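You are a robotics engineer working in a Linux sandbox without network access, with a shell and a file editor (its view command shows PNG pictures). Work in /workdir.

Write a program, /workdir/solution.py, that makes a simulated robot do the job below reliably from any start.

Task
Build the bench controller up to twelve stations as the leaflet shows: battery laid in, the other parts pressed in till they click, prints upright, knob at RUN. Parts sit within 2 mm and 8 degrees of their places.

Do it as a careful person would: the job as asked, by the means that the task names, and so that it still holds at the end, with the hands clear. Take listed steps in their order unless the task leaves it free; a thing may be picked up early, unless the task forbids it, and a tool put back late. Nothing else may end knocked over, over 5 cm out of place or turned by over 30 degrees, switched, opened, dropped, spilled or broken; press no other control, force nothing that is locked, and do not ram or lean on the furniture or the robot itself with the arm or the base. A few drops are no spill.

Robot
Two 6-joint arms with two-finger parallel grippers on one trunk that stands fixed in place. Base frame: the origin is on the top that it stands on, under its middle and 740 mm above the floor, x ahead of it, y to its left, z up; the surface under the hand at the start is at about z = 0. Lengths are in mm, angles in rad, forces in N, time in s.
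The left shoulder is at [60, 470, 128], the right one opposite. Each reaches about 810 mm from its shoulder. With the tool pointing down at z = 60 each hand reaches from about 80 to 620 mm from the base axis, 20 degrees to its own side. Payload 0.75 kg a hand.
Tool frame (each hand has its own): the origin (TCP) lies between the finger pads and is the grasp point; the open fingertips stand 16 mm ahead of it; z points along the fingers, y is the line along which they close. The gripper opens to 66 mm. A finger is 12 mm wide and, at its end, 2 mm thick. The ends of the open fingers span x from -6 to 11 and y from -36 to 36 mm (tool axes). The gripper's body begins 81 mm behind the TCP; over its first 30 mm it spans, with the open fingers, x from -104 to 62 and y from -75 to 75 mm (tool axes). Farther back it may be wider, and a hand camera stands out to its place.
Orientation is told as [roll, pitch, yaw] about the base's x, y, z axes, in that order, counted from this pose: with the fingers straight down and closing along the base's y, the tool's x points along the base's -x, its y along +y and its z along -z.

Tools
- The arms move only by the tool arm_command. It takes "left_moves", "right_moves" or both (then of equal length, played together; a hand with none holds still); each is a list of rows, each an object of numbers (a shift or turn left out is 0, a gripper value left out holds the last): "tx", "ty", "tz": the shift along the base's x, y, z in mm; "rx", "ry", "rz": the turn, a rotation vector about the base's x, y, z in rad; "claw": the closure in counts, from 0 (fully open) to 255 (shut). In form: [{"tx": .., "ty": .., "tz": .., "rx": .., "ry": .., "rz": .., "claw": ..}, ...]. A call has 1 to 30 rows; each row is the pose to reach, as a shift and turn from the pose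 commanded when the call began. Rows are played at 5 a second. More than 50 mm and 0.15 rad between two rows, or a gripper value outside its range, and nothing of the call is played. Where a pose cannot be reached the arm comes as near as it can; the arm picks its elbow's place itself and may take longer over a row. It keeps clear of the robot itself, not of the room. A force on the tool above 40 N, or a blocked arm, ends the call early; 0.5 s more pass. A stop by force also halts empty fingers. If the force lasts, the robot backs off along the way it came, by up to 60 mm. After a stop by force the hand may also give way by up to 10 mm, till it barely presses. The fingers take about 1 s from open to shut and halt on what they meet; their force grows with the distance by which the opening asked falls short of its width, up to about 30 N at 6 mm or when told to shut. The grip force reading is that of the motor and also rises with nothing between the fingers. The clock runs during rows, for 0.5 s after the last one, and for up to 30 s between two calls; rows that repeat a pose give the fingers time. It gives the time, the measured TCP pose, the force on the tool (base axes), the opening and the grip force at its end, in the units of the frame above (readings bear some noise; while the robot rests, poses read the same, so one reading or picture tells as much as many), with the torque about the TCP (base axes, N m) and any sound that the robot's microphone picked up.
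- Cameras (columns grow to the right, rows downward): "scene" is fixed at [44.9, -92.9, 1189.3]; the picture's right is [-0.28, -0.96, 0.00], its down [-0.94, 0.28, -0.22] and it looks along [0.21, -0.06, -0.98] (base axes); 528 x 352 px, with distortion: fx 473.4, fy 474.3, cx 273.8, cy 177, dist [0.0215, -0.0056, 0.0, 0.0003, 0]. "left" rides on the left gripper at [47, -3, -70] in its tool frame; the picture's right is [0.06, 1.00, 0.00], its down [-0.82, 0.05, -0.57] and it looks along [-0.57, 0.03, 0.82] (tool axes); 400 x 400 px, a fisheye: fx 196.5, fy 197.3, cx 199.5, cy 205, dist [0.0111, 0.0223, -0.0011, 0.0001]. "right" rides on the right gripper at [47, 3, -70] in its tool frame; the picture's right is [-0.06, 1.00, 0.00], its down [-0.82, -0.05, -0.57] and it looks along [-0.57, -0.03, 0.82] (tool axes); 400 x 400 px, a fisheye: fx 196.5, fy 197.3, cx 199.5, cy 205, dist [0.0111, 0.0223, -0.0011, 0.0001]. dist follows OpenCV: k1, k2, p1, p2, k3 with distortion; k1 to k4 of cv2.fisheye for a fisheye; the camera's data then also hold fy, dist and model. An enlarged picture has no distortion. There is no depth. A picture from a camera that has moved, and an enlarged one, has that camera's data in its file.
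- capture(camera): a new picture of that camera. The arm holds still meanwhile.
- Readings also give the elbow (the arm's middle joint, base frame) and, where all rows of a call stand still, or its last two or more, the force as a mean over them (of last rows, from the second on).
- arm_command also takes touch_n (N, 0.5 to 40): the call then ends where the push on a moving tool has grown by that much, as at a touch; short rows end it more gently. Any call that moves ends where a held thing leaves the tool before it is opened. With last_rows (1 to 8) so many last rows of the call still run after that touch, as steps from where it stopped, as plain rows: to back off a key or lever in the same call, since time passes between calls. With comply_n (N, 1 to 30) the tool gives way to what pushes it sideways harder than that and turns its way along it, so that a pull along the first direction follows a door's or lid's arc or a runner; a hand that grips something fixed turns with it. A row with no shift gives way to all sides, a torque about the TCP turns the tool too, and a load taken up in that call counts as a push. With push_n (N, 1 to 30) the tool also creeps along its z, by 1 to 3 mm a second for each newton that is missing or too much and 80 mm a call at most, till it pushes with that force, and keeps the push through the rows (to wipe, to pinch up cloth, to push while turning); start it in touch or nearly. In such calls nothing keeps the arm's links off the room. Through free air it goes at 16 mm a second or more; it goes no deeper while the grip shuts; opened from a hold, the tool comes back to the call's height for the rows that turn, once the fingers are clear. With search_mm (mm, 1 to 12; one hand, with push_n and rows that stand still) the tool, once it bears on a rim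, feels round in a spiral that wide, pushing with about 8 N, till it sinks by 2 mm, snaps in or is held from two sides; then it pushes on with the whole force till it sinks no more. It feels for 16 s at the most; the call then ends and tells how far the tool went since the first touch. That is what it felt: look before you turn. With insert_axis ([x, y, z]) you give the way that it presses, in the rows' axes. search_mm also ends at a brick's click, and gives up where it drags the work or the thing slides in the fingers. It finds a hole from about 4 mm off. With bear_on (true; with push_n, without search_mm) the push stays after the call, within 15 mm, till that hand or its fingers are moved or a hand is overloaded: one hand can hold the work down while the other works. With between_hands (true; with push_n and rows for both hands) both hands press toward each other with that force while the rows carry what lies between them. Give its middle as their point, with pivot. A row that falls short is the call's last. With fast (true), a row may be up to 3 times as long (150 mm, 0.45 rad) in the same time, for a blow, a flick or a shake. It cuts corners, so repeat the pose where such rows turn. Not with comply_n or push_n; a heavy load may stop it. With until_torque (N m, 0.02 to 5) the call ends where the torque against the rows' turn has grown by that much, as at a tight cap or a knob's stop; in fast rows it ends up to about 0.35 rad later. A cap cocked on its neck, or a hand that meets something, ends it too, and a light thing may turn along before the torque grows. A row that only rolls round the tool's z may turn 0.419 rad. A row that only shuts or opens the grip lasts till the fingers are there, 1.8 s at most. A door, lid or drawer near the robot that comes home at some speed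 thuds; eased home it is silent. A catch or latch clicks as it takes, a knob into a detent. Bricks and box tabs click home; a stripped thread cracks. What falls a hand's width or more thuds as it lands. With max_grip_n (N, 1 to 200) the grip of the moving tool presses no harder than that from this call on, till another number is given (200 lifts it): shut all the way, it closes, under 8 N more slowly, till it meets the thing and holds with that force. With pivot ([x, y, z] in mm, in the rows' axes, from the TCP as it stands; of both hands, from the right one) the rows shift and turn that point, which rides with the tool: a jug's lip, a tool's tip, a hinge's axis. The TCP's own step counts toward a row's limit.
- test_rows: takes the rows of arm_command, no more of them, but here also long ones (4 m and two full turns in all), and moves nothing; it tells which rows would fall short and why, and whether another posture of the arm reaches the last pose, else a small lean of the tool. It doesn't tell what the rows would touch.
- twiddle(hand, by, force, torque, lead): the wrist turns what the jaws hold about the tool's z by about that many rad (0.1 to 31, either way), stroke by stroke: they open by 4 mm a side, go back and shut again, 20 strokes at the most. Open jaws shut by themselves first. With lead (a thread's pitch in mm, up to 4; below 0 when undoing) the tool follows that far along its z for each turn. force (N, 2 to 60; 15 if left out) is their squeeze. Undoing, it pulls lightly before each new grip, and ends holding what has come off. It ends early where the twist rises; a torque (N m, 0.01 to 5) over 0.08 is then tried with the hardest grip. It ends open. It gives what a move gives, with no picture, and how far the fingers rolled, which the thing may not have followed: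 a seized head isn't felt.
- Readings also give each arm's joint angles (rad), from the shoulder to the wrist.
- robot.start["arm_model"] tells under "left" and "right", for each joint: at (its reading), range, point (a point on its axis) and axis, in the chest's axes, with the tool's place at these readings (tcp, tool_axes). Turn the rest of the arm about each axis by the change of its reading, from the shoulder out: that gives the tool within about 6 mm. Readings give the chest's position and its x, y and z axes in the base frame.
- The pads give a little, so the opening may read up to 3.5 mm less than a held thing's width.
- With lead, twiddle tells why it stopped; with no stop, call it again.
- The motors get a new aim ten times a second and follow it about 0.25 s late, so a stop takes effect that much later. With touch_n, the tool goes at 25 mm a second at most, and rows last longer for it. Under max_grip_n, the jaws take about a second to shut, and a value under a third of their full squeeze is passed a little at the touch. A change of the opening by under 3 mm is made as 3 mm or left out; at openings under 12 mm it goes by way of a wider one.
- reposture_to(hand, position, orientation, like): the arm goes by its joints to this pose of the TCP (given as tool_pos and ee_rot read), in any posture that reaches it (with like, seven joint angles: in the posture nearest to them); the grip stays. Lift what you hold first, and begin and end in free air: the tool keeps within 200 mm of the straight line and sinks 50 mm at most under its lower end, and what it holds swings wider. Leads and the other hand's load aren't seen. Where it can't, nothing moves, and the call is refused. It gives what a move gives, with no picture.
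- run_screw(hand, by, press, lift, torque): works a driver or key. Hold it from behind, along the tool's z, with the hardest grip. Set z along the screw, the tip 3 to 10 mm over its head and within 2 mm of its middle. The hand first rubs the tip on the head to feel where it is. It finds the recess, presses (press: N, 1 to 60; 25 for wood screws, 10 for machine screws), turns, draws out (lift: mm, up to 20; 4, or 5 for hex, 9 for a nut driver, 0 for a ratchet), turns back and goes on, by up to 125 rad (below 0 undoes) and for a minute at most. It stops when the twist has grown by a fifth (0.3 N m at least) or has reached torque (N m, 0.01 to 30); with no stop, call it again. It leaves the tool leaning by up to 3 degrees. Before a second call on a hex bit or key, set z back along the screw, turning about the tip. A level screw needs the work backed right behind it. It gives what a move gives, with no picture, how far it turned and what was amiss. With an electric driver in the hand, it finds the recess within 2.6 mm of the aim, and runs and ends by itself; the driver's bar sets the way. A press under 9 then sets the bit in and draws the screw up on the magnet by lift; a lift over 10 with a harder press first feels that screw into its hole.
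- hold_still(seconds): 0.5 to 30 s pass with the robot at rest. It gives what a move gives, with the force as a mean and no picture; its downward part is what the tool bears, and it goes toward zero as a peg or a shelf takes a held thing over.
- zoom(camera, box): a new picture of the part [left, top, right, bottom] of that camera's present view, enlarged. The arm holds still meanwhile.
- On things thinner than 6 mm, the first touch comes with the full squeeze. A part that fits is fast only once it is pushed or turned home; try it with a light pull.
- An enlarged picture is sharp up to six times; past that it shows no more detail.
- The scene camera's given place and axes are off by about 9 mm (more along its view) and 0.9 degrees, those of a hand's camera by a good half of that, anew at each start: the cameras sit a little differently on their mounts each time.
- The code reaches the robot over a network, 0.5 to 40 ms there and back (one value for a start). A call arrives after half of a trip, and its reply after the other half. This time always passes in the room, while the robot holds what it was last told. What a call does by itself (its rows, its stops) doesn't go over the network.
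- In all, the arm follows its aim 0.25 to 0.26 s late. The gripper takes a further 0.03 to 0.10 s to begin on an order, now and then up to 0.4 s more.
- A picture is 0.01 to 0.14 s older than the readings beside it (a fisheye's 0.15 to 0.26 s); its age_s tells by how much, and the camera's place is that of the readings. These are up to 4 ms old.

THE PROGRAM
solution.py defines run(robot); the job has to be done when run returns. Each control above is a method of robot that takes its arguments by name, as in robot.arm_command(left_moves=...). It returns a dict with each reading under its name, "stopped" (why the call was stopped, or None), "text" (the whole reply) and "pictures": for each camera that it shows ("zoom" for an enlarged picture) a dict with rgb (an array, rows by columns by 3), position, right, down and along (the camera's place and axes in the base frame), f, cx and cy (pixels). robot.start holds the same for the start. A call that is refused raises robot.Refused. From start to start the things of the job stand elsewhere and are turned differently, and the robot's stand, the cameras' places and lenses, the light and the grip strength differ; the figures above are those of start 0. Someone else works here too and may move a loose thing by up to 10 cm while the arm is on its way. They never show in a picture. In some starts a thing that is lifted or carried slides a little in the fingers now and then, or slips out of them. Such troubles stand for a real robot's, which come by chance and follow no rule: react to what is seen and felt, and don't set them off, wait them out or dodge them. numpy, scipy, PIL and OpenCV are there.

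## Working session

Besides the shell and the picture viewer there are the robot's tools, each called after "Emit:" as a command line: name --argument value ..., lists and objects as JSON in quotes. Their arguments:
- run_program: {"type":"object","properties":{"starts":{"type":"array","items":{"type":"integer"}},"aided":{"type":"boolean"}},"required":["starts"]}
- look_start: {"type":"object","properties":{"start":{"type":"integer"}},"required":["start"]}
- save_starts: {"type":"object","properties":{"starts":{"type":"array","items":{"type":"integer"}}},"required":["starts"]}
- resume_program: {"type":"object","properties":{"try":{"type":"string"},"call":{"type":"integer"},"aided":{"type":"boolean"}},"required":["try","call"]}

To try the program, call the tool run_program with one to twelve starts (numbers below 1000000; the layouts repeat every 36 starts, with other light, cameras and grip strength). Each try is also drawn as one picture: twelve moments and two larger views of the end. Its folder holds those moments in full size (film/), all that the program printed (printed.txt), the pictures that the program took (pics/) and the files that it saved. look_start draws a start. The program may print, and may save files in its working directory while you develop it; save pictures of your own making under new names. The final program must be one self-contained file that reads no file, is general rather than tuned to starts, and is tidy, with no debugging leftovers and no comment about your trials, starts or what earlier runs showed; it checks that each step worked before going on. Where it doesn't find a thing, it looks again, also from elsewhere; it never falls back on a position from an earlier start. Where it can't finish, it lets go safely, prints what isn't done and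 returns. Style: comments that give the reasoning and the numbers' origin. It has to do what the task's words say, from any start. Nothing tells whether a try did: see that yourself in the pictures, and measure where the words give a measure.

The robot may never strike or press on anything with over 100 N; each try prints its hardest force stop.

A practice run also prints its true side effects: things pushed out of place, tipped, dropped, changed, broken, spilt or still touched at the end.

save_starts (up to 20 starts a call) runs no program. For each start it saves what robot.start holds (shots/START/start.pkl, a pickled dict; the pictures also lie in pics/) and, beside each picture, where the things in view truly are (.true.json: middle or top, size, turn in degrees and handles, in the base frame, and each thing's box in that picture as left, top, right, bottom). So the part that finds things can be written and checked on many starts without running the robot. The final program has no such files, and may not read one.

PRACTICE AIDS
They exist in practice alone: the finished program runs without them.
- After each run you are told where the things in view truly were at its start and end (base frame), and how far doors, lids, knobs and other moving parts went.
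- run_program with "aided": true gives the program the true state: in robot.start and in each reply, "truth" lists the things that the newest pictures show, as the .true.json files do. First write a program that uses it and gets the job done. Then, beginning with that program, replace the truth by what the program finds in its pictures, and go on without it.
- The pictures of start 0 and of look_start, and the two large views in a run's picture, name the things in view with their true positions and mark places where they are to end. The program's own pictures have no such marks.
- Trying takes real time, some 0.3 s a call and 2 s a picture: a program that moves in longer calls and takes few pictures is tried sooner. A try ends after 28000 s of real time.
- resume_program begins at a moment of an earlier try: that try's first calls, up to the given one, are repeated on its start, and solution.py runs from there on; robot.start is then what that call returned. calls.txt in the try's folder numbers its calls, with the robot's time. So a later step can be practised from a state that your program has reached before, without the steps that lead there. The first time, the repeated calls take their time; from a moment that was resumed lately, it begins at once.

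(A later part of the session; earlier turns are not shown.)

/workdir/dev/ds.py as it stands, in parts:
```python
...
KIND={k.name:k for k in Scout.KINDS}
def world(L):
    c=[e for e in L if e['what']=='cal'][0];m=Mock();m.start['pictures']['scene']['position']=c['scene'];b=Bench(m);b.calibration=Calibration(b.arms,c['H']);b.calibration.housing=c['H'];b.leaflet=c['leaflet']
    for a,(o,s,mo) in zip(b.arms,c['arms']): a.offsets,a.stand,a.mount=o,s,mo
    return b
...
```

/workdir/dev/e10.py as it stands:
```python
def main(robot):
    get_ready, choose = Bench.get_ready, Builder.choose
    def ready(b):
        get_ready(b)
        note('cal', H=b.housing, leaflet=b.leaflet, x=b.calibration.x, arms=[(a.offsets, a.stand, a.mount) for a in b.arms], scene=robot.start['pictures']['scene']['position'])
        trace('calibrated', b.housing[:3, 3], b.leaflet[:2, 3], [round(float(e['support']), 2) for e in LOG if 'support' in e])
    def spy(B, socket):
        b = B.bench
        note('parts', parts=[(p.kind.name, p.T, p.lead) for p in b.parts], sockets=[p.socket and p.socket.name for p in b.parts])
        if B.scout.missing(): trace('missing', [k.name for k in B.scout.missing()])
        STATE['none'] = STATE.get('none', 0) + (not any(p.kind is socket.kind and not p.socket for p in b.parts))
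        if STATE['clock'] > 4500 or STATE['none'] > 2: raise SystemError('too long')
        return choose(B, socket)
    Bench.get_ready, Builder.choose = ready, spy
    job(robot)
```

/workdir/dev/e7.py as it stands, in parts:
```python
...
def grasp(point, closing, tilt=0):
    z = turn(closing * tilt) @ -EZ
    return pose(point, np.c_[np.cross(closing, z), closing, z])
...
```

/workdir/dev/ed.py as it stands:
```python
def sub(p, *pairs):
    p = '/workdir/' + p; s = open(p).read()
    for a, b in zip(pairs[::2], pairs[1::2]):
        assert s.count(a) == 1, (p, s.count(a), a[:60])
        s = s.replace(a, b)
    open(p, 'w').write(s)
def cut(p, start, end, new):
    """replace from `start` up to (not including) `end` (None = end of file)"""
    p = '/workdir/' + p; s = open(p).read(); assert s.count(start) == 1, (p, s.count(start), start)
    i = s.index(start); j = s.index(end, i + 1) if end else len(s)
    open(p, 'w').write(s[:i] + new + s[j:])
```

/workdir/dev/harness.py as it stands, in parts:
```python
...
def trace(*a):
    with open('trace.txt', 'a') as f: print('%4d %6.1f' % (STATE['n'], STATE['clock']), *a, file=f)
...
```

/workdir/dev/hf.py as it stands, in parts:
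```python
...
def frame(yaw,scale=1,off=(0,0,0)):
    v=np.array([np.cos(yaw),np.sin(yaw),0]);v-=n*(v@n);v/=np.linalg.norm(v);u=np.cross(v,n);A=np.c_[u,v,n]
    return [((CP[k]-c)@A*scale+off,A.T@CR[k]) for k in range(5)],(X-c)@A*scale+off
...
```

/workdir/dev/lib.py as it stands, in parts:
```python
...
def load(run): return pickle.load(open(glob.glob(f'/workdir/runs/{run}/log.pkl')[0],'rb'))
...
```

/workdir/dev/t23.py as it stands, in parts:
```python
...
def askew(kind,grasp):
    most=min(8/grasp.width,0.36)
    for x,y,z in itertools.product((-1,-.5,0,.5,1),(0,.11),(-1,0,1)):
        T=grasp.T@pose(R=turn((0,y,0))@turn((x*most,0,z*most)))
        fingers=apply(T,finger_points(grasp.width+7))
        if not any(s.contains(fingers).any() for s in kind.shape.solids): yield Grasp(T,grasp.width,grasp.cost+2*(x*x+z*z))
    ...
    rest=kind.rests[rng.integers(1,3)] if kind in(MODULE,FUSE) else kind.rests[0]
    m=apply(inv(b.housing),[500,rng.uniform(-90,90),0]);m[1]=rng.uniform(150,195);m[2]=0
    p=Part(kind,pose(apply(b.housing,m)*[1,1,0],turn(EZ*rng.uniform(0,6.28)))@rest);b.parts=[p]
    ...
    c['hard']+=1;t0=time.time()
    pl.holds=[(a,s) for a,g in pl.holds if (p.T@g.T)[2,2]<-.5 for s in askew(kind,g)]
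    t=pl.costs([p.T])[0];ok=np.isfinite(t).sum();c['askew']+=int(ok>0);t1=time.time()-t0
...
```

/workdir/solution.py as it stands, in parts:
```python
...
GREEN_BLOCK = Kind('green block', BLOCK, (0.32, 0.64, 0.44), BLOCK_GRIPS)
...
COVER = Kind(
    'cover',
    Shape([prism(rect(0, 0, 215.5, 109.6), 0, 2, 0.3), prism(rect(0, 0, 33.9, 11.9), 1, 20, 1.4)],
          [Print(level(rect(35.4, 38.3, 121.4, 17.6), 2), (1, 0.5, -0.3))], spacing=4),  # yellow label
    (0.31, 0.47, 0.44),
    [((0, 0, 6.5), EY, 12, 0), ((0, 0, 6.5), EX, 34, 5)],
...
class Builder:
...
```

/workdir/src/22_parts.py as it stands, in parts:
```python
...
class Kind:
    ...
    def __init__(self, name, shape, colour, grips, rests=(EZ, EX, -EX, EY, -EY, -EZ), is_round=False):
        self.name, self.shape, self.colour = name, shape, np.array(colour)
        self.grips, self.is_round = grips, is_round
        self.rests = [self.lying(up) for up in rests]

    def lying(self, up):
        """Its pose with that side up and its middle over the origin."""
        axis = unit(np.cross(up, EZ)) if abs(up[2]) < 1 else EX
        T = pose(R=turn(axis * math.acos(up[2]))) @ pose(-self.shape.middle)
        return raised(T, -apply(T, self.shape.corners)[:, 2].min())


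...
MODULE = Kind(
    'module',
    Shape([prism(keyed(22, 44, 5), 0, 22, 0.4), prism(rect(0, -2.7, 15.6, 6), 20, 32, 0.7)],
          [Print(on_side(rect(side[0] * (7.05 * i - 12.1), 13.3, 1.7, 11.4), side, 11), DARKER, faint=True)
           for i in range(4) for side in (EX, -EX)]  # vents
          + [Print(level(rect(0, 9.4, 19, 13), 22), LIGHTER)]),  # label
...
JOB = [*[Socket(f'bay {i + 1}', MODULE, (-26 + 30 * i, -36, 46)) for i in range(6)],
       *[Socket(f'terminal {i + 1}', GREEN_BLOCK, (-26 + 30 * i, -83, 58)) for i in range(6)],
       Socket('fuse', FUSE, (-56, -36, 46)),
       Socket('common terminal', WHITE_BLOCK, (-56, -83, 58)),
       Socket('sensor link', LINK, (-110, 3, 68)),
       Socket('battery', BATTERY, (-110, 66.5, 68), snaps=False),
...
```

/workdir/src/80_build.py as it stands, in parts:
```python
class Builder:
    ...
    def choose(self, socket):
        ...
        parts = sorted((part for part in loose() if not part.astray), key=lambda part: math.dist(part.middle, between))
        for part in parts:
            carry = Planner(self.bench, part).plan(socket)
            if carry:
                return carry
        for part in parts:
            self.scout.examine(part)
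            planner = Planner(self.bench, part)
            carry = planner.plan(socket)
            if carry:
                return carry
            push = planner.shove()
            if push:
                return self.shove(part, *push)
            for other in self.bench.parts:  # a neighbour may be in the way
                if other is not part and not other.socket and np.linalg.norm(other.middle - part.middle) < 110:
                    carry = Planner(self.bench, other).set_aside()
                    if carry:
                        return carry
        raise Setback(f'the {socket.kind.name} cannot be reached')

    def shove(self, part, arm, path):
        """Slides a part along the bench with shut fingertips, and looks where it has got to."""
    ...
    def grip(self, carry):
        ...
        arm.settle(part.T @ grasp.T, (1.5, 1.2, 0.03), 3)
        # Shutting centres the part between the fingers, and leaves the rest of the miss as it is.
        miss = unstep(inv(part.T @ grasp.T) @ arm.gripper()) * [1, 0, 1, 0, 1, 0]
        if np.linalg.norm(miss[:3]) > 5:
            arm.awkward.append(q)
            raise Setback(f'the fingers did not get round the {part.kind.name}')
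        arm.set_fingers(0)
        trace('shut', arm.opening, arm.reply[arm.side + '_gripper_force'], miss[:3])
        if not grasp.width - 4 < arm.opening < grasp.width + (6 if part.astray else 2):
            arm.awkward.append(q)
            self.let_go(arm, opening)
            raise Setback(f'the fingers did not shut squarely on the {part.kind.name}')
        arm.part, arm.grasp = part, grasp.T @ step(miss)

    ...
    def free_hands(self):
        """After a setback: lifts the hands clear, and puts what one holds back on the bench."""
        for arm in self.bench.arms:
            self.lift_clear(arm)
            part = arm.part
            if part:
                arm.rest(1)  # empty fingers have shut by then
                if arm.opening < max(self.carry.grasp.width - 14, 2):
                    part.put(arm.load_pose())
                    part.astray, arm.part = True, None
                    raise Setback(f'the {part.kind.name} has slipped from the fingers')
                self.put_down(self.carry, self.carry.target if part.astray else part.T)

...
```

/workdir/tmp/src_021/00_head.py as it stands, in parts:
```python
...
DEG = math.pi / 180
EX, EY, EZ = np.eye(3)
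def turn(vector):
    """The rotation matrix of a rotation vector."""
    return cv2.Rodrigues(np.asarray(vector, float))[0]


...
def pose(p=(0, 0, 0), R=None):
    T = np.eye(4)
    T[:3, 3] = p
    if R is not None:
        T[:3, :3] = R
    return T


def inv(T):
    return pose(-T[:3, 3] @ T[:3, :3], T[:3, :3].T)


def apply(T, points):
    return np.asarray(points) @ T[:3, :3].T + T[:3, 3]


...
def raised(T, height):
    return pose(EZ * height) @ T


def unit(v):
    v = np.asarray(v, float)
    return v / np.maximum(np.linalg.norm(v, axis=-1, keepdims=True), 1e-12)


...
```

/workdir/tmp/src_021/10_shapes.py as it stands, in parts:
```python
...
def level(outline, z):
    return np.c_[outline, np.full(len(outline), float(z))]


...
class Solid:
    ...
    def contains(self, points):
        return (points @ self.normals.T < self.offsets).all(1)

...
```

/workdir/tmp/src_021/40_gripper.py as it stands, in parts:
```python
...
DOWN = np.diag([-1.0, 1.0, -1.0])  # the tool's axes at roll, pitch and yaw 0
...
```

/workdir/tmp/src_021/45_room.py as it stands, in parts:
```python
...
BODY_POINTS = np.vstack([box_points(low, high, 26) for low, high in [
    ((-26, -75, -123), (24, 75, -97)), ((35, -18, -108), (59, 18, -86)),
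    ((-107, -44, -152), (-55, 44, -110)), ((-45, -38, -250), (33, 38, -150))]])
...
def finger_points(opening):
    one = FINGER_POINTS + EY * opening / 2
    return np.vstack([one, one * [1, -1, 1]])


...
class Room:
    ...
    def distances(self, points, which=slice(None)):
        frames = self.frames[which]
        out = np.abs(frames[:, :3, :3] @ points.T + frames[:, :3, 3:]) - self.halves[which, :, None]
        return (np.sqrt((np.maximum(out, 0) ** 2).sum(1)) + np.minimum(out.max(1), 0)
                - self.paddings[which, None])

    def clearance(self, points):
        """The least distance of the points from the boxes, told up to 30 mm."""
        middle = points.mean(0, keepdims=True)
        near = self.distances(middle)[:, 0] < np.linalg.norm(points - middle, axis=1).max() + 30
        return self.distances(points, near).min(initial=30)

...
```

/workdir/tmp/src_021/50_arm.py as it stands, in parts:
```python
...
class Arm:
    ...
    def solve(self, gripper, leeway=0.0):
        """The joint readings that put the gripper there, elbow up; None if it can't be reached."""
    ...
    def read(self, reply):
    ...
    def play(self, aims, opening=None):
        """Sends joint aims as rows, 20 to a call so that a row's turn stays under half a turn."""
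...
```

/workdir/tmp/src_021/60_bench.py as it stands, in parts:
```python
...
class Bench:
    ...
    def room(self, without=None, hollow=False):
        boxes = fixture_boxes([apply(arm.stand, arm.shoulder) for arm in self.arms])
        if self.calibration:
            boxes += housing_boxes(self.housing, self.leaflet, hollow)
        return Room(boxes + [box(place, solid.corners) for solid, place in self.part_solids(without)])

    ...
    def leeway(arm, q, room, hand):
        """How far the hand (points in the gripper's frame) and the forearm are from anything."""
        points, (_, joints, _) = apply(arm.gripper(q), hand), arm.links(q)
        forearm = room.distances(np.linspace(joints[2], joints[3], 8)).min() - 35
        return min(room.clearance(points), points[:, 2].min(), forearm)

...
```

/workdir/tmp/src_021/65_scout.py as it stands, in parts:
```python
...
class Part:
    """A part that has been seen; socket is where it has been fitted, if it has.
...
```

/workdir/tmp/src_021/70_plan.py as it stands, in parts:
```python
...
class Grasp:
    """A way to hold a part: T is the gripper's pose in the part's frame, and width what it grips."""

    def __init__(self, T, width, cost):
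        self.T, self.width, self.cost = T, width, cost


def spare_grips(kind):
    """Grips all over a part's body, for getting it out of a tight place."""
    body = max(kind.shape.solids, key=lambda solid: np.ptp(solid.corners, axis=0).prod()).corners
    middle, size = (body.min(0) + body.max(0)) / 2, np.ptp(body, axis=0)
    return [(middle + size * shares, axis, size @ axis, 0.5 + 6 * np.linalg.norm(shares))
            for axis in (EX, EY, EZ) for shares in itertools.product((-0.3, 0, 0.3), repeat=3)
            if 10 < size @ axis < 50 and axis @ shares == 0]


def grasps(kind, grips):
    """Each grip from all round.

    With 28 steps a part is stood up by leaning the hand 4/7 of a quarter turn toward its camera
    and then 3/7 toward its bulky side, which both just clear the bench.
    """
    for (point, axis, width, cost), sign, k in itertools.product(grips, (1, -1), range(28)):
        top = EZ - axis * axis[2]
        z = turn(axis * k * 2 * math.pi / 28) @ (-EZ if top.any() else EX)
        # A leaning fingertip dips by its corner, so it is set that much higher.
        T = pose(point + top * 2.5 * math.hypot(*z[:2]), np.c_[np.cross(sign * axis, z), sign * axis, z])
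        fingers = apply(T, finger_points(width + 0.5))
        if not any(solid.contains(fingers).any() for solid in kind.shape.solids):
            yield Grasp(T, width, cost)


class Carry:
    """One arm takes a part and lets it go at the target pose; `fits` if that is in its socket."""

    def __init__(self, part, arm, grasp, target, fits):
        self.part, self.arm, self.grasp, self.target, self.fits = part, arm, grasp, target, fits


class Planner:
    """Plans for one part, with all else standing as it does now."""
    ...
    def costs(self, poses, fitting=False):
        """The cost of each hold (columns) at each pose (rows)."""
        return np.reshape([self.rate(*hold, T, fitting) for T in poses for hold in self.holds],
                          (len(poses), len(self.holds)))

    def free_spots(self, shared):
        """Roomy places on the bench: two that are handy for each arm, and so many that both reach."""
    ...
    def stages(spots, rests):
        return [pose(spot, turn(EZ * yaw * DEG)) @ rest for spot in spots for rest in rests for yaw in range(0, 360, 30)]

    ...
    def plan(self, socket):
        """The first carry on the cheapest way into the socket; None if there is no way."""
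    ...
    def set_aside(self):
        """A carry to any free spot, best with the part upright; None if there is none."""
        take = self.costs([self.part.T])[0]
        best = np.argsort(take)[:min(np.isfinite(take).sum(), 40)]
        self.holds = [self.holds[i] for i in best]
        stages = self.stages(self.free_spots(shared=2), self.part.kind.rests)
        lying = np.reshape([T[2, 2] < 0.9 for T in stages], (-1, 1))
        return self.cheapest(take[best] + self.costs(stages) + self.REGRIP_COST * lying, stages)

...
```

```bash
cd /workdir && export OMP_NUM_THREADS=1 && cat > dev/t25.py <<'EOF'
exec(open('/workdir/dev/ds.py').read())
W=pickle.load(open('/workdir/tmp/worlds.pkl','rb'));b=world(W[10][0]);room=b.room()
pt=[535,10,12]
for arm in b.arms:
  out=unit((np.array(pt)-arm.shoulder)*[1,1,0])
  for side,lean in((-15*arm.sign,23),):
    for roll in range(-180,180,15):
        R=turn(out*side*DEG)@turn(np.cross(out,EZ)*lean*DEG)@turn(EZ*roll*DEG)@DOWN;G=pose(pt,R)
        P=apply(G,BODY_POINTS);d=room.distances(P);i,j=np.unravel_index(d.argmin(),d.shape)
        print(arm.side,roll,R[:,2],i,len(d),'%.0f'%d.min(),BODY_POINTS[j].round(),P[j].round(),'leaf %.0f'%d[-1].min())
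EOF
python dev/t25.py
```

```text
left -180 [ 0.11 -0.44 -0.89] 21 34 -5 [-107.  -44. -110.] [415.  90.  80.] leaf 31
left -165 [ 0.11 -0.44 -0.89] 32 34 4 [ -26.  -75. -123.] [475. 120.  88.] leaf 33
left -150 [ 0.11 -0.44 -0.89] 21 34 -8 [-26. -75. -97.] [463.  95.  69.] leaf 31
left -135 [ 0.11 -0.44 -0.89] 21 34 -9 [-26. -75. -97.] [452.  79.  76.] leaf 32
left -120 [ 0.11 -0.44 -0.89] 21 34 -9 [ -1. -75. -97.] [458.  81.  76.] leaf 29
left -105 [ 0.11 -0.44 -0.89] 21 34 -12 [ 24. -75. -97.] [457.  86.  73.] leaf 23
left -90 [ 0.11 -0.44 -0.89] 21 34 -4 [ 24. -75. -97.] [449.  69.  81.] leaf 22
left -75 [ 0.11 -0.44 -0.89] 21 34 4 [ 24. -50. -97.] [469.  58.  89.] leaf 25
left -60 [ 0.11 -0.44 -0.89] 32 34 -1 [  59.  -18. -108.] [477.  92.  85.] leaf 22
left -45 [ 0.11 -0.44 -0.89] 21 34 -2 [ 59. -18. -86.] [470.  70.  71.] leaf 18
left -30 [ 0.11 -0.44 -0.89] 21 34 -8 [ 59. -18. -86.] [465.  56.  77.] leaf 5
left -15 [ 0.11 -0.44 -0.89] 21 34 -5 [ 59.   0. -86.] [468.  57.  76.] leaf -1
left 0 [ 0.11 -0.44 -0.89] 21 34 -7 [ 59.  18. -86.] [466.  60.  75.] leaf -1
left 15 [ 0.11 -0.44 -0.89] 21 34 -3 [ 59.  18. -86.] [464.  45.  82.] leaf 5
left 30 [ 0.11 -0.44 -0.89] 21 34 -7 [ 24.  75. -97.] [465.  96.  69.] leaf -1
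left 45 [ 0.11 -0.44 -0.89] 21 34 -9 [ 24.  75. -97.] [453.  80.  76.] leaf -1
left 60 [ 0.11 -0.44 -0.89] 21 34 -10 [ -1.  75. -97.] [459.  82.  75.] leaf 6
left 75 [ 0.11 -0.44 -0.89] 21 34 -13 [-26.  75. -97.] [457.  88.  72.] leaf 19
left 90 [ 0.11 -0.44 -0.89] 32 34 -7 [ -55.   44. -110.] [477. 105.  81.] leaf 22
left 105 [ 0.11 -0.44 -0.89] 32 34 1 [ -55.   44. -110.] [465.  92.  86.] leaf 25
left 120 [ 0.11 -0.44 -0.89] 21 34 -4 [ -81.   44. -110.] [443.  96.  81.] leaf 22
left 135 [ 0.11 -0.44 -0.89] 21 34 -5 [-107.   44. -110.] [415.  91.  80.] leaf 24
left 150 [ 0.11 -0.44 -0.89] 21 34 -3 [-107.    0. -110.] [429. 100.  77.] leaf 30
left 165 [ 0.11 -0.44 -0.89] 21 34 -6 [-107.  -22. -110.] [424.  95.  79.] leaf 32
right -180 [ 0.11  0.45 -0.89] 21 34 -4 [-107.   44. -110.] [416. -70.  81.] leaf 31
right -165 [ 0.11  0.45 -0.89] 21 34 -14 [-107.   44. -110.] [430. -95.  71.] leaf 31
right -150 [ 0.11  0.45 -0.89] 21 34 -22 [-107.   44. -110.] [ 451. -116.   63.] leaf 30
right -135 [ 0.11  0.45 -0.89] 21 34 -15 [-107.    0. -110.] [ 446. -101.   70.] leaf 24
right -120 [ 0.11  0.45 -0.89] 21 34 -18 [-107.  -22. -110.] [ 449. -107.   67.] leaf 22
right -105 [ 0.11  0.45 -0.89] 21 34 -22 [-107.  -44. -110.] [ 451. -116.   63.] leaf 25
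right -90 [ 0.11  0.45 -0.89] 21 34 -5 [-26. -75. -97.] [449. -51.  80.] leaf 22
right -75 [ 0.11  0.45 -0.89] 21 34 -12 [-26. -75. -97.] [458. -68.  73.] leaf 20
right -60 [ 0.11  0.45 -0.89] 21 34 -9 [ -1. -75. -97.] [460. -63.  76.] leaf 7
right -45 [ 0.11  0.45 -0.89] 21 34 -9 [ 24. -75. -97.] [454. -60.  76.] leaf -1
right -30 [ 0.11  0.45 -0.89] 21 34 -9 [ 24. -75. -97.] [465. -76.  70.] leaf -2
right -15 [ 0.11  0.45 -0.89] 21 34 -3 [ 59. -18. -86.] [465. -26.  82.] leaf 4
right 0 [ 0.11  0.45 -0.89] 21 34 -7 [ 59. -18. -86.] [467. -40.  76.] leaf -1
right 15 [ 0.11  0.45 -0.89] 21 34 -5 [ 59.   0. -86.] [469. -38.  77.] leaf -1
right 30 [ 0.11  0.45 -0.89] 21 34 -8 [ 59.  18. -86.] [466. -36.  77.] leaf 4
right 45 [ 0.11  0.45 -0.89] 21 34 -3 [ 59.  18. -86.] [471. -50.  71.] leaf 16
right 60 [ 0.11  0.45 -0.89] 21 34 4 [  59.   18. -108.] [478. -72.  85.] leaf 22
right 75 [ 0.11  0.45 -0.89] 21 34 4 [ 24.  50. -97.] [470. -38.  89.] leaf 25
right 90 [ 0.11  0.45 -0.89] 21 34 -4 [ 24.  75. -97.] [450. -49.  81.] leaf 22
right 105 [ 0.11  0.45 -0.89] 21 34 -11 [ 24.  75. -97.] [458. -66.  74.] leaf 23
right 120 [ 0.11  0.45 -0.89] 21 34 -9 [ -1.  75. -97.] [459. -61.  76.] leaf 29
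right 135 [ 0.11  0.45 -0.89] 21 34 -8 [-26.  75. -97.] [453. -59.  77.] leaf 32
right 150 [ 0.11  0.45 -0.89] 21 34 -10 [-26.  75. -97.] [464. -75.  70.] leaf 30
right 165 [ 0.11  0.45 -0.89] 21 34 3 [ -26.   75. -123.] [ 476. -100.   88.] leaf 32
```

```bash
cd /workdir && export OMP_NUM_THREADS=1 && python - <<'EOF'
exec(open('dev/ed.py').read())
sub('src/70_plan.py',
'''class Carry:
''','''def askew(kind, grasp):
    """A grasp turned so that the fingertips land up to 4 mm beside their points.

    That is within what friction holds, and good enough for getting a part out into the open.
    """
    most = min(8 / grasp.width, 20 * DEG)
    for x, y, z in itertools.product((-1, -0.5, 0, 0.5, 1), (0, math.pi / 28), (-1, 0, 1)):
        T = grasp.T @ pose(R=turn(EY * y) @ turn((x * most, 0, z * most)))
        if fits_around(kind, T, grasp.width + 7):
            yield Grasp(T, grasp.width, grasp.cost + 2 * (x * x + z * z))


class Carry:
''',
'''        fingers = apply(T, finger_points(width + 0.5))
        if not any(solid.contains(fingers).any() for solid in kind.shape.solids):
            yield Grasp(T, width, cost)
''','''        if fits_around(kind, T, width + 0.5):
            yield Grasp(T, width, cost)
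''',
'''def spare_grips(kind):
''','''def fits_around(kind, T, opening):
    """Whether fingers that are so far open are clear of a part, with the gripper at T in its frame."""
    fingers = apply(T, finger_points(opening))
    return not any(solid.contains(fingers).any() for solid in kind.shape.solids)


def spare_grips(kind):
''',
'''        take = self.costs([self.part.T])[0]
        best =''','''        take = self.costs([self.part.T])[0]
        if math.isinf(take.min()):  # behind the housing the hand has only a few degrees of play
            self.holds = [(arm, turned) for arm, grasp in self.holds if (self.part.T @ grasp.T)[2, 2] < -0.5
                          for turned in askew(self.part.kind, grasp)]
            take = self.costs([self.part.T])[0]
        best =''')
sub('src/80_build.py',
'''            carry = planner.plan(socket)
            if carry:
                return carry
            push = planner.shove()
            if push:
                return self.shove(part, *push)
            for other in self.bench.parts:  # a neighbour may be in the way
                if other is not part and not other.socket and np.linalg.norm(other.middle - part.middle) < 110:
                    carry = Planner(self.bench, other).set_aside()
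                    if carry:
                        return carry
''','''            carry = planner.plan(socket) or planner.set_aside()
            for other in self.bench.parts:  # a neighbour may be in the way
                if other is not part and not other.socket and math.dist(other.middle, part.middle) < 110:
                    carry = carry or Planner(self.bench, other).set_aside()
            if carry:
                return carry
            push = planner.shove()
            if push:
                return self.shove(part, *push)
''',
'(6 if part.astray else 2)','(2 if carry.fits else 6)')
EOF
cat > dev/t20.py <<'EOF'
exec(open('/workdir/dev/ds.py').read())
L=load('021_start46');b=world(L)
def state(b,e):
    b.parts=[]
    for (n,T,lead),s in zip(e['parts'],e['sockets']):
        p=Part(KIND[n],T);p.lead=lead;p.socket=next((k for k in JOB if k.name==s),None);b.parts.append(p)
P=[e for e in L if e['what']=='parts']
for e in P:
    if e['n'] in range(480,531):
        state(b,e)
        p=[p for p in b.parts if p.kind is MODULE and not p.socket][0]
        t=time.time();c=Planner(b,p).set_aside()
        print(e['n'],p.middle,time.time()-t)
        if c: G=p.T@c.grasp.T;print('   ',c.arm.side,c.grasp.width,c.grasp.cost,G[:3,3],G[:3,2],G[:3,1],c.target[:3,3],c.target[2,2])
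EOF
python dev/t20.py
```

```text
485 [514.65   9.    10.9 ] 0.35380053520202637
498 [514.81  21.67  11.01] 0.33191847801208496
plan cost 14.1
508 [506.8   47.01  10.99] 0.5159149169921875
    left 6 4 [510.58  56.72  10.97] [-0.15 -0.77 -0.62] [ 0.71 -0.52  0.47] [ 85. 150.   0.] 1.0
plan cost 13.7
527 [506.43  46.58  11.63] 0.5172524452209473
    left 6 4 [510.19  56.29  11.6 ] [-0.15 -0.77 -0.62] [ 0.71 -0.52  0.47] [ 85. 150.   0.] 1.0
plan cost 14.0
530 [506.74  45.87  11.06] 0.5055181980133057
    left 6 4 [510.48  55.59  11.03] [-0.15 -0.77 -0.62] [ 0.71 -0.52  0.47] [ 85. 150.   0.] 1.0
```

```bash
cd /workdir && export OMP_NUM_THREADS=1 && cp tmp/src_021/70_plan.py src/70_plan.py && python - <<'EOF'
exec(open('dev/ed.py').read())
sub('src/70_plan.py',
'''    """A way to hold a part: T is the gripper's pose in the part's frame, and width what it grips."""

    def __init__(self, T, width, cost):
        self.T, self.width, self.cost = T, width, cost
''','''    """A way to hold a part: T is the gripper's pose in the part's frame, and width what it grips.

    The pads give by 3.5 mm, so as a rule the fingers may shut 4 mm further than that.
    """

    def __init__(self, T, width, cost, narrowest=None):
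        self.T, self.width, self.cost, self.narrowest = T, width, cost, narrowest or width - 4
''',
'''class Carry:
''','''def rough_grasps(part):
    """Grasps across a part's middle from any side, 7 mm under the top of its body.

    As the fingers shut, the part turns square to them or is held by its edges, which will do for
    getting it into the open. The steps are fine since the hand may have just a few degrees of play.
    """
    body = part.kind.body.corners
    point = np.r_[apply(part.T, (body.min(0) + body.max(0)) / 2)[:2], apply(part.T, body)[:, 2].max() - 7]
    strip = level(np.mgrid[-5:6:5, -40:41].reshape(2, -1).T, 0)
    for bearing in range(0, 360, 6):
        T = inv(part.T) @ pose(point, turn(EZ * bearing * DEG) @ DOWN)
        width = max(2 * np.abs(strip[solid.contains(apply(T, strip)), 1]).max(initial=0) + 1
                    for solid in part.kind.shape.solids)
        for skew, lean in itertools.product(np.arange(-20, 21, 4) * DEG, np.arange(-48, 49, 4) * DEG):
            if width < 54 and abs(skew) * width < 8:  # neither fingertip is over 4 mm too high
                yield Grasp(T @ pose(EZ * abs(skew) * width / 4, turn(EX * skew) @ turn(EY * lean)), width,
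                            2 + 15 * (1 - np.abs(T[:3, 1]).max()), narrowest=4)


class Carry:
''',
'''    body = max(kind.shape.solids, key=lambda solid: np.ptp(solid.corners, axis=0).prod()).corners
''','''    body = kind.body.corners
''',
'''        take = self.costs([self.part.T])[0]
        best =''','''        take, rests = self.costs([self.part.T])[0], self.part.kind.rests
        if math.isinf(take.min()):  # in a rough grasp it is put down the same way up
            self.holds = list(itertools.product(self.bench.arms, rough_grasps(self.part)))
            take, rests = self.costs([self.part.T])[0], [max(rests, key=lambda T: T[2, :3] @ self.part.T[2, :3])]
        best =''',
'self.stages(self.free_spots(shared=2), self.part.kind.rests)','self.stages(self.free_spots(shared=2), rests)')
sub('src/22_parts.py','''        self.rests = [self.lying(up) for up in rests]
''','''        self.rests = [self.lying(up) for up in rests]
        self.body = max(shape.solids, key=lambda solid: np.ptp(solid.corners, axis=0).min())  # its thickest piece
''')
sub('src/80_build.py','if not grasp.width - 4 < arm.opening','if not grasp.narrowest < arm.opening',
'max(self.carry.grasp.width - 14, 2)','max(self.carry.grasp.narrowest - 10, 2)')
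EOF
python dev/t20.py; python - <<'EOF'
s=open('/workdir/dev/t23.py').read()
s=s.replace("pl.holds=[(a,s) for a,g in pl.holds if (p.T@g.T)[2,2]<-.5 for s in askew(kind,g)]","pl.holds=list(itertools.product(b.arms,rough_grasps(p)))")
open('/workdir/dev/t23.py','w').write(s)
EOF
(timeout 500 python dev/t23.py 1 72 > tmp/a1.txt & timeout 500 python dev/t23.py 2 72 > tmp/a2.txt; wait); tail -n 42 tmp/a1.txt; grep inf tmp/a2.txt; tail -n 7 tmp/a2.txt
```

```text
485 [514.65   9.    10.9 ] 1.2642886638641357
498 [514.81  21.67  11.01] 1.3309333324432373
plan cost 19.3
508 [506.8   47.01  10.99] 1.5134587287902832
    left 35.0 4.907214605021405 [503.84  42.98  13.2 ] [ 0.   -0.21 -0.98] [-0.    0.98 -0.21] [191. -15.  11.] 6.123233995736766e-17
plan cost 19.0
527 [506.43  46.58  11.63] 1.4884231090545654
    left 35.0 4.8944145921954805 [503.48  42.55  13.86] [-0.   -0.21 -0.98] [ 0.    0.98 -0.21] [191. -15.  11.] 6.123233995736766e-17
plan cost 20.2
530 [506.74  45.87  11.06] 1.452009916305542
    left 45.0 2.0000165152210325 [503.8   41.83  13.54] [-0.33 -0.62 -0.71] [ 0.8  -0.58  0.14] [ 71.14 158.    11.  ] 6.123233995736766e-17
8 module [-36. 187.] [542. -14.] 13 5.5 41.0 2.0 yz 0.14 tilt 25 None 0.9s
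9 battery [111. 168.] [517. -66.] 127 3.9 27.0 2.1 yz -0.14 tilt 7 None 1.5s
13 module [128. 179.] [534. -79.] 501 3.0 45.0 2.1 yz -0.14 tilt 29 None 1.4s
10 module [ -0. 188.] [549. -43.] 46 5.7 27.0 3.0 yz 0.14 tilt 29 None 0.9s
13 green block [ 47. 184.] [539.   2.] 65 5.1 17.0 2.1 yz 0.21 tilt 33 None 1.9s
17 module [ -5. 193.] [546.  55.] 168 4.0 43.0 2.3 yz -0.14 tilt 21 None 1.0s
7 module [122. 191.] [547.  31.] 131 3.9 45.0 2.2 yz -0.14 tilt 25 None 0.9s
12 green block [ 19. 161.] [516.  29.] 149 4.2 21.0 2.1 yz 0.21 tilt 12 None 2.4s
7 battery [205. 187.] [543. -52.] 1266 2.9 29.0 2.3 yz 0.07 tilt 36 None 1.4s
0 fuse carrier [-91. 168.] [524. -58.] 83 4.4 31.0 2.0 yz -0.14 tilt 11 None 1.7s
15 knob [ -4. 169.] [519. -43.] 277 4.6 37.0 2.9 yz 0.00 tilt 11 None 2.2s
9 sensor link [ 67. 183.] [532. -22.] 29 4.4 19.0 2.3 yz 0.14 tilt 29 None 1.9s
10 module [-51. 159.] [519.   8.] 0 inf 45.0 2.0 yz 0.14 tilt 48 True 1.1s
9 module [ 89. 153.] [503. -44.] 7 4.8 43.0 2.0 yz -0.14 tilt 8 None 1.4s
8 green block [-97. 181.] [536.  47.] 371 4.3 23.0 2.2 yz -0.21 tilt 26 None 2.1s
5 battery [ 64. 180.] [538. -14.] 12 6.0 27.0 2.0 yz 0.14 tilt 29 None 1.1s
9 cap [ 30. 188.] [538.  15.] 51 7.2 23.0 4.4 yz -0.07 tilt 24 None 1.7s
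13 fuse carrier [ 58. 167.] [522.  -9.] 2 14.9 33.0 6.3 yz -0.21 tilt 33 None 1.6s
6 sensor link [ 40. 194.] [546.  14.] 51 5.1 19.0 2.5 yz -0.14 tilt 32 None 1.7s
6 module [  7. 177.] [529.  47.] 140 4.0 47.0 2.3 yz -0.00 tilt 11 None 1.2s
14 green block [ 55. 174.] [529.  48.] 213 5.1 21.0 2.8 yz 0.07 tilt 12 None 2.2s
6 module [ 75. 167.] [520. -21.] 14 6.1 45.0 2.1 yz -0.14 tilt 14 None 1.1s
15 module [-46. 194.] [544.  -1.] 30 5.3 45.0 2.1 yz -0.14 tilt 32 None 0.9s
8 fuse carrier [-73. 166.] [521.  23.] 4 8.6 33.0 2.6 yz 0.07 tilt 44 None 1.6s
10 knob [-34. 167.] [527.  -9.] 14 6.9 11.0 2.0 yz 0.21 tilt 33 None 1.7s
5 module [ -3. 177.] [536.  52.] 93 4.6 45.0 2.6 yz -0.14 tilt 21 None 1.1s
6 module [ 35. 163.] [515.  18.] 7 5.2 41.0 2.7 yz 0.14 tilt 14 None 1.1s
12 green block [ 42. 178.] [532.   5.] 70 4.9 21.0 2.1 yz -0.21 tilt 33 None 2.0s
0 battery [-93. 180.] [536. -56.] 27 5.4 45.0 2.0 yz -0.07 tilt 12 None 1.1s
6 fuse carrier [ 14. 162.] [515.  39.] 50 5.6 27.0 3.3 yz 0.14 tilt 11 None 1.6s
15 sensor link [-38. 193.] [543.  -9.] 78 4.6 23.0 2.1 yz 0.14 tilt 32 None 1.7s
12 module [ 17. 188.] [543.  31.] 139 4.3 43.0 2.0 yz 0.14 tilt 36 None 0.9s
0 module [-80. 166.] [522. -69.] 148 3.6 45.0 2.6 yz -0.07 tilt 8 None 1.3s
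9 fuse carrier [ 96. 169.] [518. -51.] 112 4.3 23.0 2.3 yz -0.14 tilt 17 None 1.8s
module {'n': 24, 'hard': 14, 'askew': 13, 'shove': 1}
green block {'n': 8, 'hard': 5, 'askew': 5}
battery {'n': 8, 'hard': 4, 'askew': 4}
cap {'n': 8, 'hard': 1, 'askew': 1}
fuse carrier {'n': 8, 'hard': 5, 'askew': 5}
knob {'n': 8, 'hard': 2, 'askew': 2}
sensor link {'n': 8, 'hard': 3, 'askew': 3}
9 module [ 46. 161.] [511.  -1.] 0 inf 47.0 2.2 yz 0.14 tilt 48 True 1.1s
module {'n': 24, 'hard': 19, 'askew': 18, 'shove': 1}
green block {'n': 8, 'hard': 4, 'askew': 4}
battery {'n': 8, 'hard': 5, 'askew': 5}
cap {'n': 8, 'hard': 4, 'askew': 4}
fuse carrier {'n': 8, 'hard': 6, 'askew': 6}
knob {'n': 8, 'hard': 3, 'askew': 3}
sensor link {'n': 8, 'hard': 4, 'askew': 4}
```

```bash
cd /workdir && export OMP_NUM_THREADS=1 && cat > dev/t26.py <<'EOF'
exec(open('/workdir/dev/ds.py').read())
W=pickle.load(open('/workdir/tmp/worlds.pkl','rb'));b=world(W[10][0]);room=b.room()
from scipy.optimize import minimize
# best clearance over attitudes, map over the strip
def best(pt,opening):
    hand=finger_points(opening);res=-99
    for arm in b.arms:
        def f(x):
            G=pose(pt,turn((x[0],x[1],0))@turn(EZ*x[2])@DOWN);q=arm.solve(G)
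            if q is None or arm.solve(raised(G,8)) is None: return 99
            return -min(b.leeway(arm,q,room,BODY_POINTS),room.clearance(apply(G,hand))+4)
        X=[(l*math.cos(a),l*math.sin(a),r) for l in np.arange(.1,.8,.1) for a in np.arange(0,6.28,.26) for r in np.arange(0,6.28,.2)]
        X.sort(key=f)
        for x in X[:3]:
            if f(x)<99: res=max(res,-minimize(f,x,method='Nelder-Mead',options=dict(maxfev=120,initial_simplex=np.vstack([x,x+.06*np.eye(3)]))).fun)
    return res
z=float(sys.argv[1])
for x in range(565,494,-10): print(x,*['%3d'%best((x,y,z),30) for y in range(-60,61,15)],flush=True)
EOF
(python dev/t26.py 14 > tmp/a1.txt & python dev/t26.py 21 > tmp/a2.txt; wait); cat tmp/a1.txt; echo; cat tmp/a2.txt
```

```text
565  11  11  10   9   8   9  10  10  10
555  18  18  11  10  10  13  10  10  14
545  23  20  17  14  11  11  12  14  18
535  24  21  17  14  11  10  11  16  22
525  25  22  18  14  11  10  12  19  22
515  25  22  19  15  11  10  11  19  24
505  22  19  17  14  11   7  12  20  22
495  14  14  13  11   8   5  12  16  16

565  15  14  14  13  12  13  13  12  13
555  23  22  14  14  13  14  13  17  19
545  28  25  21  18  14  14  15  18  24
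535  29  26  22  18  14  13  15  21  27
525  30  26  23  19  15  14  17  24  28
515  28  25  22  20  16  12  16  25  26
505  24  22  19  17  14  11  16  23  24
495  16  15  14  13  11   8  11  17  18
```

```bash
cd /workdir && export OMP_NUM_THREADS=1 && python - <<'EOF'
exec(open('dev/ed.py').read())
cut('src/70_plan.py','def rough_grasps(part):','class Carry:','''def rough_grasps(part):
    """Grasps across a part's middle and ends from any side, 7 mm under the top of its body.

    As the fingers shut, the part turns square to them or is held by its edges, which will do for
    getting it into the open. The steps are fine since the hand may have just a few degrees of play.
    """
    middle, size = part.kind.body_middle, part.kind.body_size
    height = apply(part.T, middle)[2] + max(np.abs(part.T[2, :3]) @ size / 2 - 7, 0)
    strip = level(np.mgrid[-5:6:5, -40:41].reshape(2, -1).T, 0)  # what the shutting fingertips sweep
    for share, bearing in itertools.product((-0.25, 0, 0.25), range(0, 360, 6)):
        x, y, _ = apply(part.T, middle + share * size * np.eye(3)[size.argmax()])
        T = inv(part.T) @ pose((x, y, height), turn(EZ * bearing * DEG) @ DOWN)
        met = strip[np.any([solid.contains(apply(T, strip)) for solid in part.kind.shape.solids], 0), 1]
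        width = 2 * np.abs(met).max(initial=0) + 1
        if not 10 < width < 54 or abs(met.min() + met.max()) > 2:  # pinched at a corner, it would shoot out
            continue
        cost = 2 + 4 * abs(share) + 15 * (1 - np.abs(T[:3, 1]).max())
        for skew, lean in itertools.product(np.arange(-20, 21, 4) * DEG, np.arange(-48, 49, 4) * DEG):
            uneven = abs(skew) * width  # how much higher one fingertip is than the other
            if uneven < 9:
                yield Grasp(T @ pose(EZ * uneven / 4, turn(EX * skew) @ turn(EY * lean)), width, cost, narrowest=4)


''')
sub('src/70_plan.py','''    body = kind.body.corners
    middle, size = (body.min(0) + body.max(0)) / 2, np.ptp(body, axis=0)
''','''    middle, size = kind.body_middle, kind.body_size
''')
sub('src/22_parts.py','''        self.body = max(shape.solids, key=lambda solid: np.ptp(solid.corners, axis=0).min())  # its thickest piece
''','''        body = max(shape.solids, key=lambda solid: np.ptp(solid.corners, axis=0).min()).corners  # its thickest piece
        self.body_middle, self.body_size = (body.min(0) + body.max(0)) / 2, np.ptp(body, axis=0)
''')
EOF
grep -n "class Carry" src/70_plan.py; python dev/t20.py; sed -i 's/rng.uniform(150,195)/rng.uniform(140,195)/; s/rng.uniform(-90,90)/rng.uniform(-50,50)/' dev/t23.py
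(timeout 500 python dev/t23.py 3 63 > tmp/a1.txt & timeout 500 python dev/t23.py 4 63 > tmp/a2.txt; wait); tail -n 22 tmp/a1.txt; grep -h inf tmp/a1.txt tmp/a2.txt; tail -n 7 tmp/a2.txt
```

```text
67:class Carry:
485 [514.65   9.    10.9 ] 1.8140430450439453
498 [514.81  21.67  11.01] 1.7866685390472412
plan cost 15.7
508 [506.8   47.01  10.99] 2.146390676498413
    left 25.0 3.342946282462331 [512.71  36.47  13.73] [ 0.04 -0.24 -0.97] [-0.4  -0.89  0.21] [191. -15.  11.] 6.123233995736766e-17
plan cost 15.8
527 [506.43  46.58  11.63] 2.1752631664276123
    left 25.0 3.3383993929985514 [512.36  36.05  14.39] [ 0.04 -0.24 -0.97] [-0.4  -0.89  0.21] [191. -15.  11.] 6.123233995736766e-17
plan cost 15.6
530 [506.74  45.87  11.06] 2.159567356109619
    left 25.0 3.332178400321747 [512.69  35.35  13.81] [ 0.04 -0.24 -0.97] [-0.4  -0.89  0.21] [191. -15.  11.] 6.123233995736766e-17
14 module [ 68. 153.] [508.  35.] 11 6.9 25.0 3.3 yz 0.14 tilt 14 None 2.0s
10 module [-20. 179.] [539. -23.] 23 6.7 29.0 3.6 yz 0.28 tilt 28 None 1.4s
10 module [-70. 167.] [527.  27.] 22 6.2 23.0 3.1 yz 0.28 tilt 17 None 1.7s
9 green block [ 44. 149.] [498.   2.] 19 6.1 17.0 2.2 yz 0.34 tilt 20 None 4.1s
5 battery [ 43. 193.] [551.   6.] 17 8.4 35.0 4.0 yz -0.14 tilt 29 None 2.0s
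6 fuse carrier [ 37. 188.] [540.  17.] 49 6.9 27.0 3.3 yz -0.14 tilt 25 None 2.7s
10 knob [-50. 177.] [537.   7.] 19 7.5 39.0 2.2 yz -0.21 tilt 26 None 3.6s
13 sensor link [ 32. 174.] [529.  17.] 145 4.7 17.0 2.0 yz -0.14 tilt 32 None 3.1s
13 module [ 96. 170.] [525. -47.] 197 4.2 49.0 2.5 yz -0.14 tilt 40 None 1.7s
5 module [ 35. 162.] [520.  14.] 0 inf 29.0 4.6 yz 0.28 tilt 49 True 1.7s
6 module [ 96. 188.] [540. -42.] 92 5.1 29.0 3.0 yz 0.07 tilt 20 None 1.5s
5 green block [ 86. 146.] [505. -36.] 95 6.0 19.0 2.6 yz -0.21 tilt 45 None 4.2s
14 battery [113. 155.] [510. -10.] 52 6.7 49.0 3.2 yz -0.07 tilt 44 None 2.6s
17 knob [ 56. 171.] [524.  -6.] 20 6.3 11.0 3.1 yz -0.28 tilt 17 None 3.7s
5 sensor link [ 78. 170.] [528. -29.] 174 5.1 17.0 2.1 yz 0.21 tilt 26 None 3.1s
module {'n': 21, 'hard': 18, 'askew': 17, 'shove': 1}
green block {'n': 7, 'hard': 5, 'askew': 5}
battery {'n': 7, 'hard': 7, 'askew': 6, 'shove': 1}
cap {'n': 7, 'hard': 3, 'askew': 3}
fuse carrier {'n': 7, 'hard': 6, 'askew': 6}
knob {'n': 7, 'hard': 6, 'askew': 6}
sensor link {'n': 7, 'hard': 6, 'askew': 6}
10 battery [-22. 176.] [536. -21.] 0 inf 31.0 3.9 yz 0.28 tilt 49 True 1.9s
5 module [ 35. 162.] [520.  14.] 0 inf 29.0 4.6 yz 0.28 tilt 49 True 1.7s
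1 battery [ 30. 142.] [499.  24.] 0 inf 33.0 4.2 yz 0.21 tilt 49 True 2.7s
17 battery [ 50. 158.] [511.  -0.] 0 inf 33.0 4.3 yz 0.21 tilt 49 True 2.2s
module {'n': 21, 'hard': 15, 'askew': 15}
green block {'n': 7, 'hard': 6, 'askew': 6}
battery {'n': 7, 'hard': 5, 'askew': 3, 'shove': 2}
cap {'n': 7, 'hard': 6, 'askew': 6}
fuse carrier {'n': 7, 'hard': 4, 'askew': 4}
knob {'n': 7, 'hard': 4, 'askew': 4}
sensor link {'n': 7, 'hard': 6, 'askew': 6}
```

```bash
cd /workdir && export OMP_NUM_THREADS=1 && cat > dev/t27.py <<'EOF'
exec(open('/workdir/dev/t20.py').read().split("for e in P:")[0])
e=[e for e in P if e['n']==485][0];state(b,e)
p=[p for p in b.parts if p.kind is MODULE and not p.socket][0];print(p.T)
pl=Planner(b,p);room=pl.room
for share in(-.25,0,.25):
  pt=apply(p.T,p.kind.body_middle+share*44*EY);pt[2]=14;print(pt)
  okb={}
  for g in rough_grasps(p):
    G=p.T@g.T
    if np.linalg.norm(G[:2,3]-pt[:2])<1: okb[round(math.atan2(-G[0,1],G[1,1])/DEG)%360]=g.width
  print('ok',okb)
  for arm in b.arms:
    for bearing in range(0,360,6):
        res=[]
        for skew,lean in itertools.product(range(-28,29,4),range(-48,49,4)):
            G=pose(pt,turn(EZ*bearing*DEG)@DOWN@turn(EX*skew*DEG)@turn(EY*lean*DEG));q=arm.solve(G)
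            if q is None or arm.solve(raised(G,8)) is None: continue
            c=b.leeway(arm,q,room,BODY_POINTS)
            if c>4: res.append((abs(skew),skew,lean,round(c),round(room.clearance(apply(G,finger_points(45))))))
        if res: print(' ',arm.side,bearing,min(res)[1:],len(res))
EOF
python dev/t27.py | cut -c1-400 | head -90
```

```text
[[ -0.     0.59   0.81 501.76]
 [  0.    -0.81   0.59  -0.48]
 [  1.     0.     0.    10.88]
 [  0.     0.     0.     1.  ]]
[504.11  14.9   14.  ]
ok {126: np.float64(23.0), 132: np.float64(23.0), 138: np.float64(25.0), 144: np.float64(27.0), 150: np.float64(29.0), 156: np.float64(31.0), 306: np.float64(23.0), 312: np.float64(23.0), 318: np.float64(25.0), 324: np.float64(27.0), 330: np.float64(29.0), 336: np.float64(31.0)}
  left 54 (12, 4, 6, -23) 1
  left 60 (12, 4, 6, -26) 1
  left 66 (12, 4, 6, -27) 1
  left 72 (4, 20, 5, -17) 3
  left 78 (0, 24, 5, -14) 3
  left 84 (4, 16, 6, -18) 3
  left 90 (4, 16, 6, -20) 2
  left 96 (0, 16, 8, -19) 4
  left 102 (0, 16, 9, -22) 5
  left 108 (0, 16, 6, -24) 7
  left 114 (0, 16, 7, -24) 7
  left 120 (0, 12, 10, -22) 6
  left 126 (-12, 16, 7, -15) 3
  left 150 (0, 12, 14, -17) 6
  left 156 (0, 16, 5, -17) 5
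  left 162 (-4, 12, 6, -9) 4
  left 168 (-16, 4, 6, 0) 1
  left 174 (0, 16, 5, -13) 1
  left 198 (-8, 12, 6, -17) 1
  left 222 (-24, -44, 5, 5) 1
  left 228 (-12, -4, 5, -20) 2
  left 234 (-12, -8, 4, -21) 3
  left 240 (-12, -8, 4, -24) 2
  left 246 (-8, -16, 4, -20) 3
  left 252 (-8, -16, 4, -22) 3
  left 258 (-4, -20, 7, -18) 4
  left 264 (0, -24, 8, -17) 4
  left 270 (0, -24, 4, -17) 7
  left 276 (8, -28, 5, -14) 6
  left 282 (16, -32, 4, -12) 6
  left 288 (28, -40, 4, -11) 3
  right 78 (-20, -36, 5, -12) 1
  right 84 (-4, -28, 6, -18) 2
  right 186 (24, 4, 4, 1) 1
[510.62   6.04  14.  ]
ok {0: np.float64(47.0), 6: np.float64(45.0), 12: np.float64(49.0), 18: np.float64(47.0), 24: np.float64(47.0), 30: np.float64(45.0), 36: np.float64(45.0), 42: np.float64(45.0), 48: np.float64(47.0), 54: np.float64(47.0), 60: np.float64(49.0), 66: np.float64(45.0), 72: np.float64(47.0), 78: np.float64(45.0), 84: np.float64(39.0), 90: np.float64(35.0), 96: np.float64(31.0), 102: np.float64(29.0), 1
  left 90 (4, 20, 4, -18) 1
  left 102 (8, 12, 7, -21) 1
  left 108 (8, 12, 7, -22) 1
  left 150 (0, 16, 5, -13) 1
  left 156 (0, 16, 5, -13) 2
  left 162 (-8, 12, 7, -7) 3
  left 168 (-16, 8, 7, -1) 1
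  left 174 (-20, 4, 7, 4) 2
  left 180 (-24, 0, 5, 9) 1
  left 186 (-28, -8, 4, 14) 1
  left 192 (-28, -12, 5, 13) 1
  left 210 (-28, -28, 4, 8) 1
  left 216 (-28, -36, 4, 9) 1
  left 264 (-8, -16, 4, -19) 1
  left 270 (0, -24, 8, -16) 5
  left 276 (8, -32, 5, -14) 4
  left 282 (16, -36, 5, -13) 3
  left 288 (24, -36, 6, -9) 2
  right 72 (-20, -32, 4, -8) 1
  right 78 (-8, -32, 5, -17) 5
  right 84 (-4, -28, 7, -17) 2
  right 174 (28, -4, 5, 7) 1
  right 180 (28, 0, 5, 8) 1
  right 186 (24, 4, 4, 5) 1
[517.14  -2.82  14.  ]
ok {96: np.float64(31.0), 102: np.float64(29.0), 108: np.float64(27.0), 114: np.float64(25.0), 120: np.float64(23.0), 126: np.float64(23.0), 132: np.float64(23.0), 138: np.float64(25.0), 276: np.float64(31.0), 282: np.float64(29.0), 288: np.float64(27.0), 294: np.float64(25.0), 300: np.float64(23.0), 306: np.float64(23.0), 312: np.float64(23.0), 318: np.float64(25.0)}
  left 174 (-24, 4, 5, 11) 1
  left 180 (-24, 4, 5, 10) 2
  left 186 (-28, -4, 9, 15) 1
  left 192 (-28, -8, 6, 14) 1
  left 276 (4, -28, 7, -11) 2
  left 282 (-4, -20, 5, -18) 4
  left 288 (16, -36, 4, -11) 3
  right 66 (-20, -28, 5, -5) 2
  right 72 (-12, -32, 5, -14) 6
  right 78 (0, -24, 6, -17) 6
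  right 84 (0, -24, 8, -15) 3
  right 168 (28, -8, 7, 12) 1
  right 174 (24, 0, 6, 8) 3
  right 180 (24, 4, 4, 8) 2
  right 186 (24, 4, 4, 11) 1
```

```bash
cd /workdir && export OMP_NUM_THREADS=1 && sed -i 's/np.arange(-20, 21, 4) \* DEG/np.arange(-24, 25, 4) * DEG/' src/70_plan.py && cat > dev/e13.py <<'EOF'
normal13 = main
def main(robot):
    seed = int(abs(robot.start['pictures']['scene']['position'][1]) * 10); rng = np.random.default_rng(seed)
    choose = Builder.choose; done = []
    def rough(B, socket):
        b = B.bench
        if any(p.astray for p in b.parts): return choose(B, socket)
        for p in sorted(b.parts, key=lambda p: -p.middle[1]):
            if p in done or p.kind is COVER or (p.kind is GREEN_BLOCK and sum(d.kind is GREEN_BLOCK for d in done) > 2): continue
            done.append(p)
            pl = Planner(b, p); H = list(itertools.product(b.arms, rough_grasps(p)))
            pl.holds = [H[i] for i in rng.permutation(len(H))[:300]]
            t = pl.costs([p.T])[0]; ok = [h for h, c in zip(pl.holds, t) if np.isfinite(c)]
            for h in ok[:5]:
                pl.holds = [h]; rests = p.kind.rests
                p.kind.rests = [max(rests, key=lambda T: T[2, :3] @ p.T[2, :3])]
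                c = pl.set_aside(); p.kind.rests = rests
                if c:
                    G = p.T @ c.grasp.T
                    trace('ROUGH', p.kind.name, 'w', c.grasp.width, 'twist %d' % (math.acos(min(1, np.abs(c.grasp.T[:3, 1]).max() / math.hypot(*G[:2, 1]))) / DEG), 'skew %d' % (math.asin(G[2, 1]) / DEG), 'tilt %d' % (math.acos(-.9999 * G[2, 2]) / DEG))
                    return c
        raise SystemError('end')
    Builder.choose = rough
    normal13(robot)
EOF
cat src/*.py dev/harness.py dev/e10.py dev/e13.py > solution.py; python -c "import ast;ast.parse(open('solution.py').read())"
```

```text
(no output)
```

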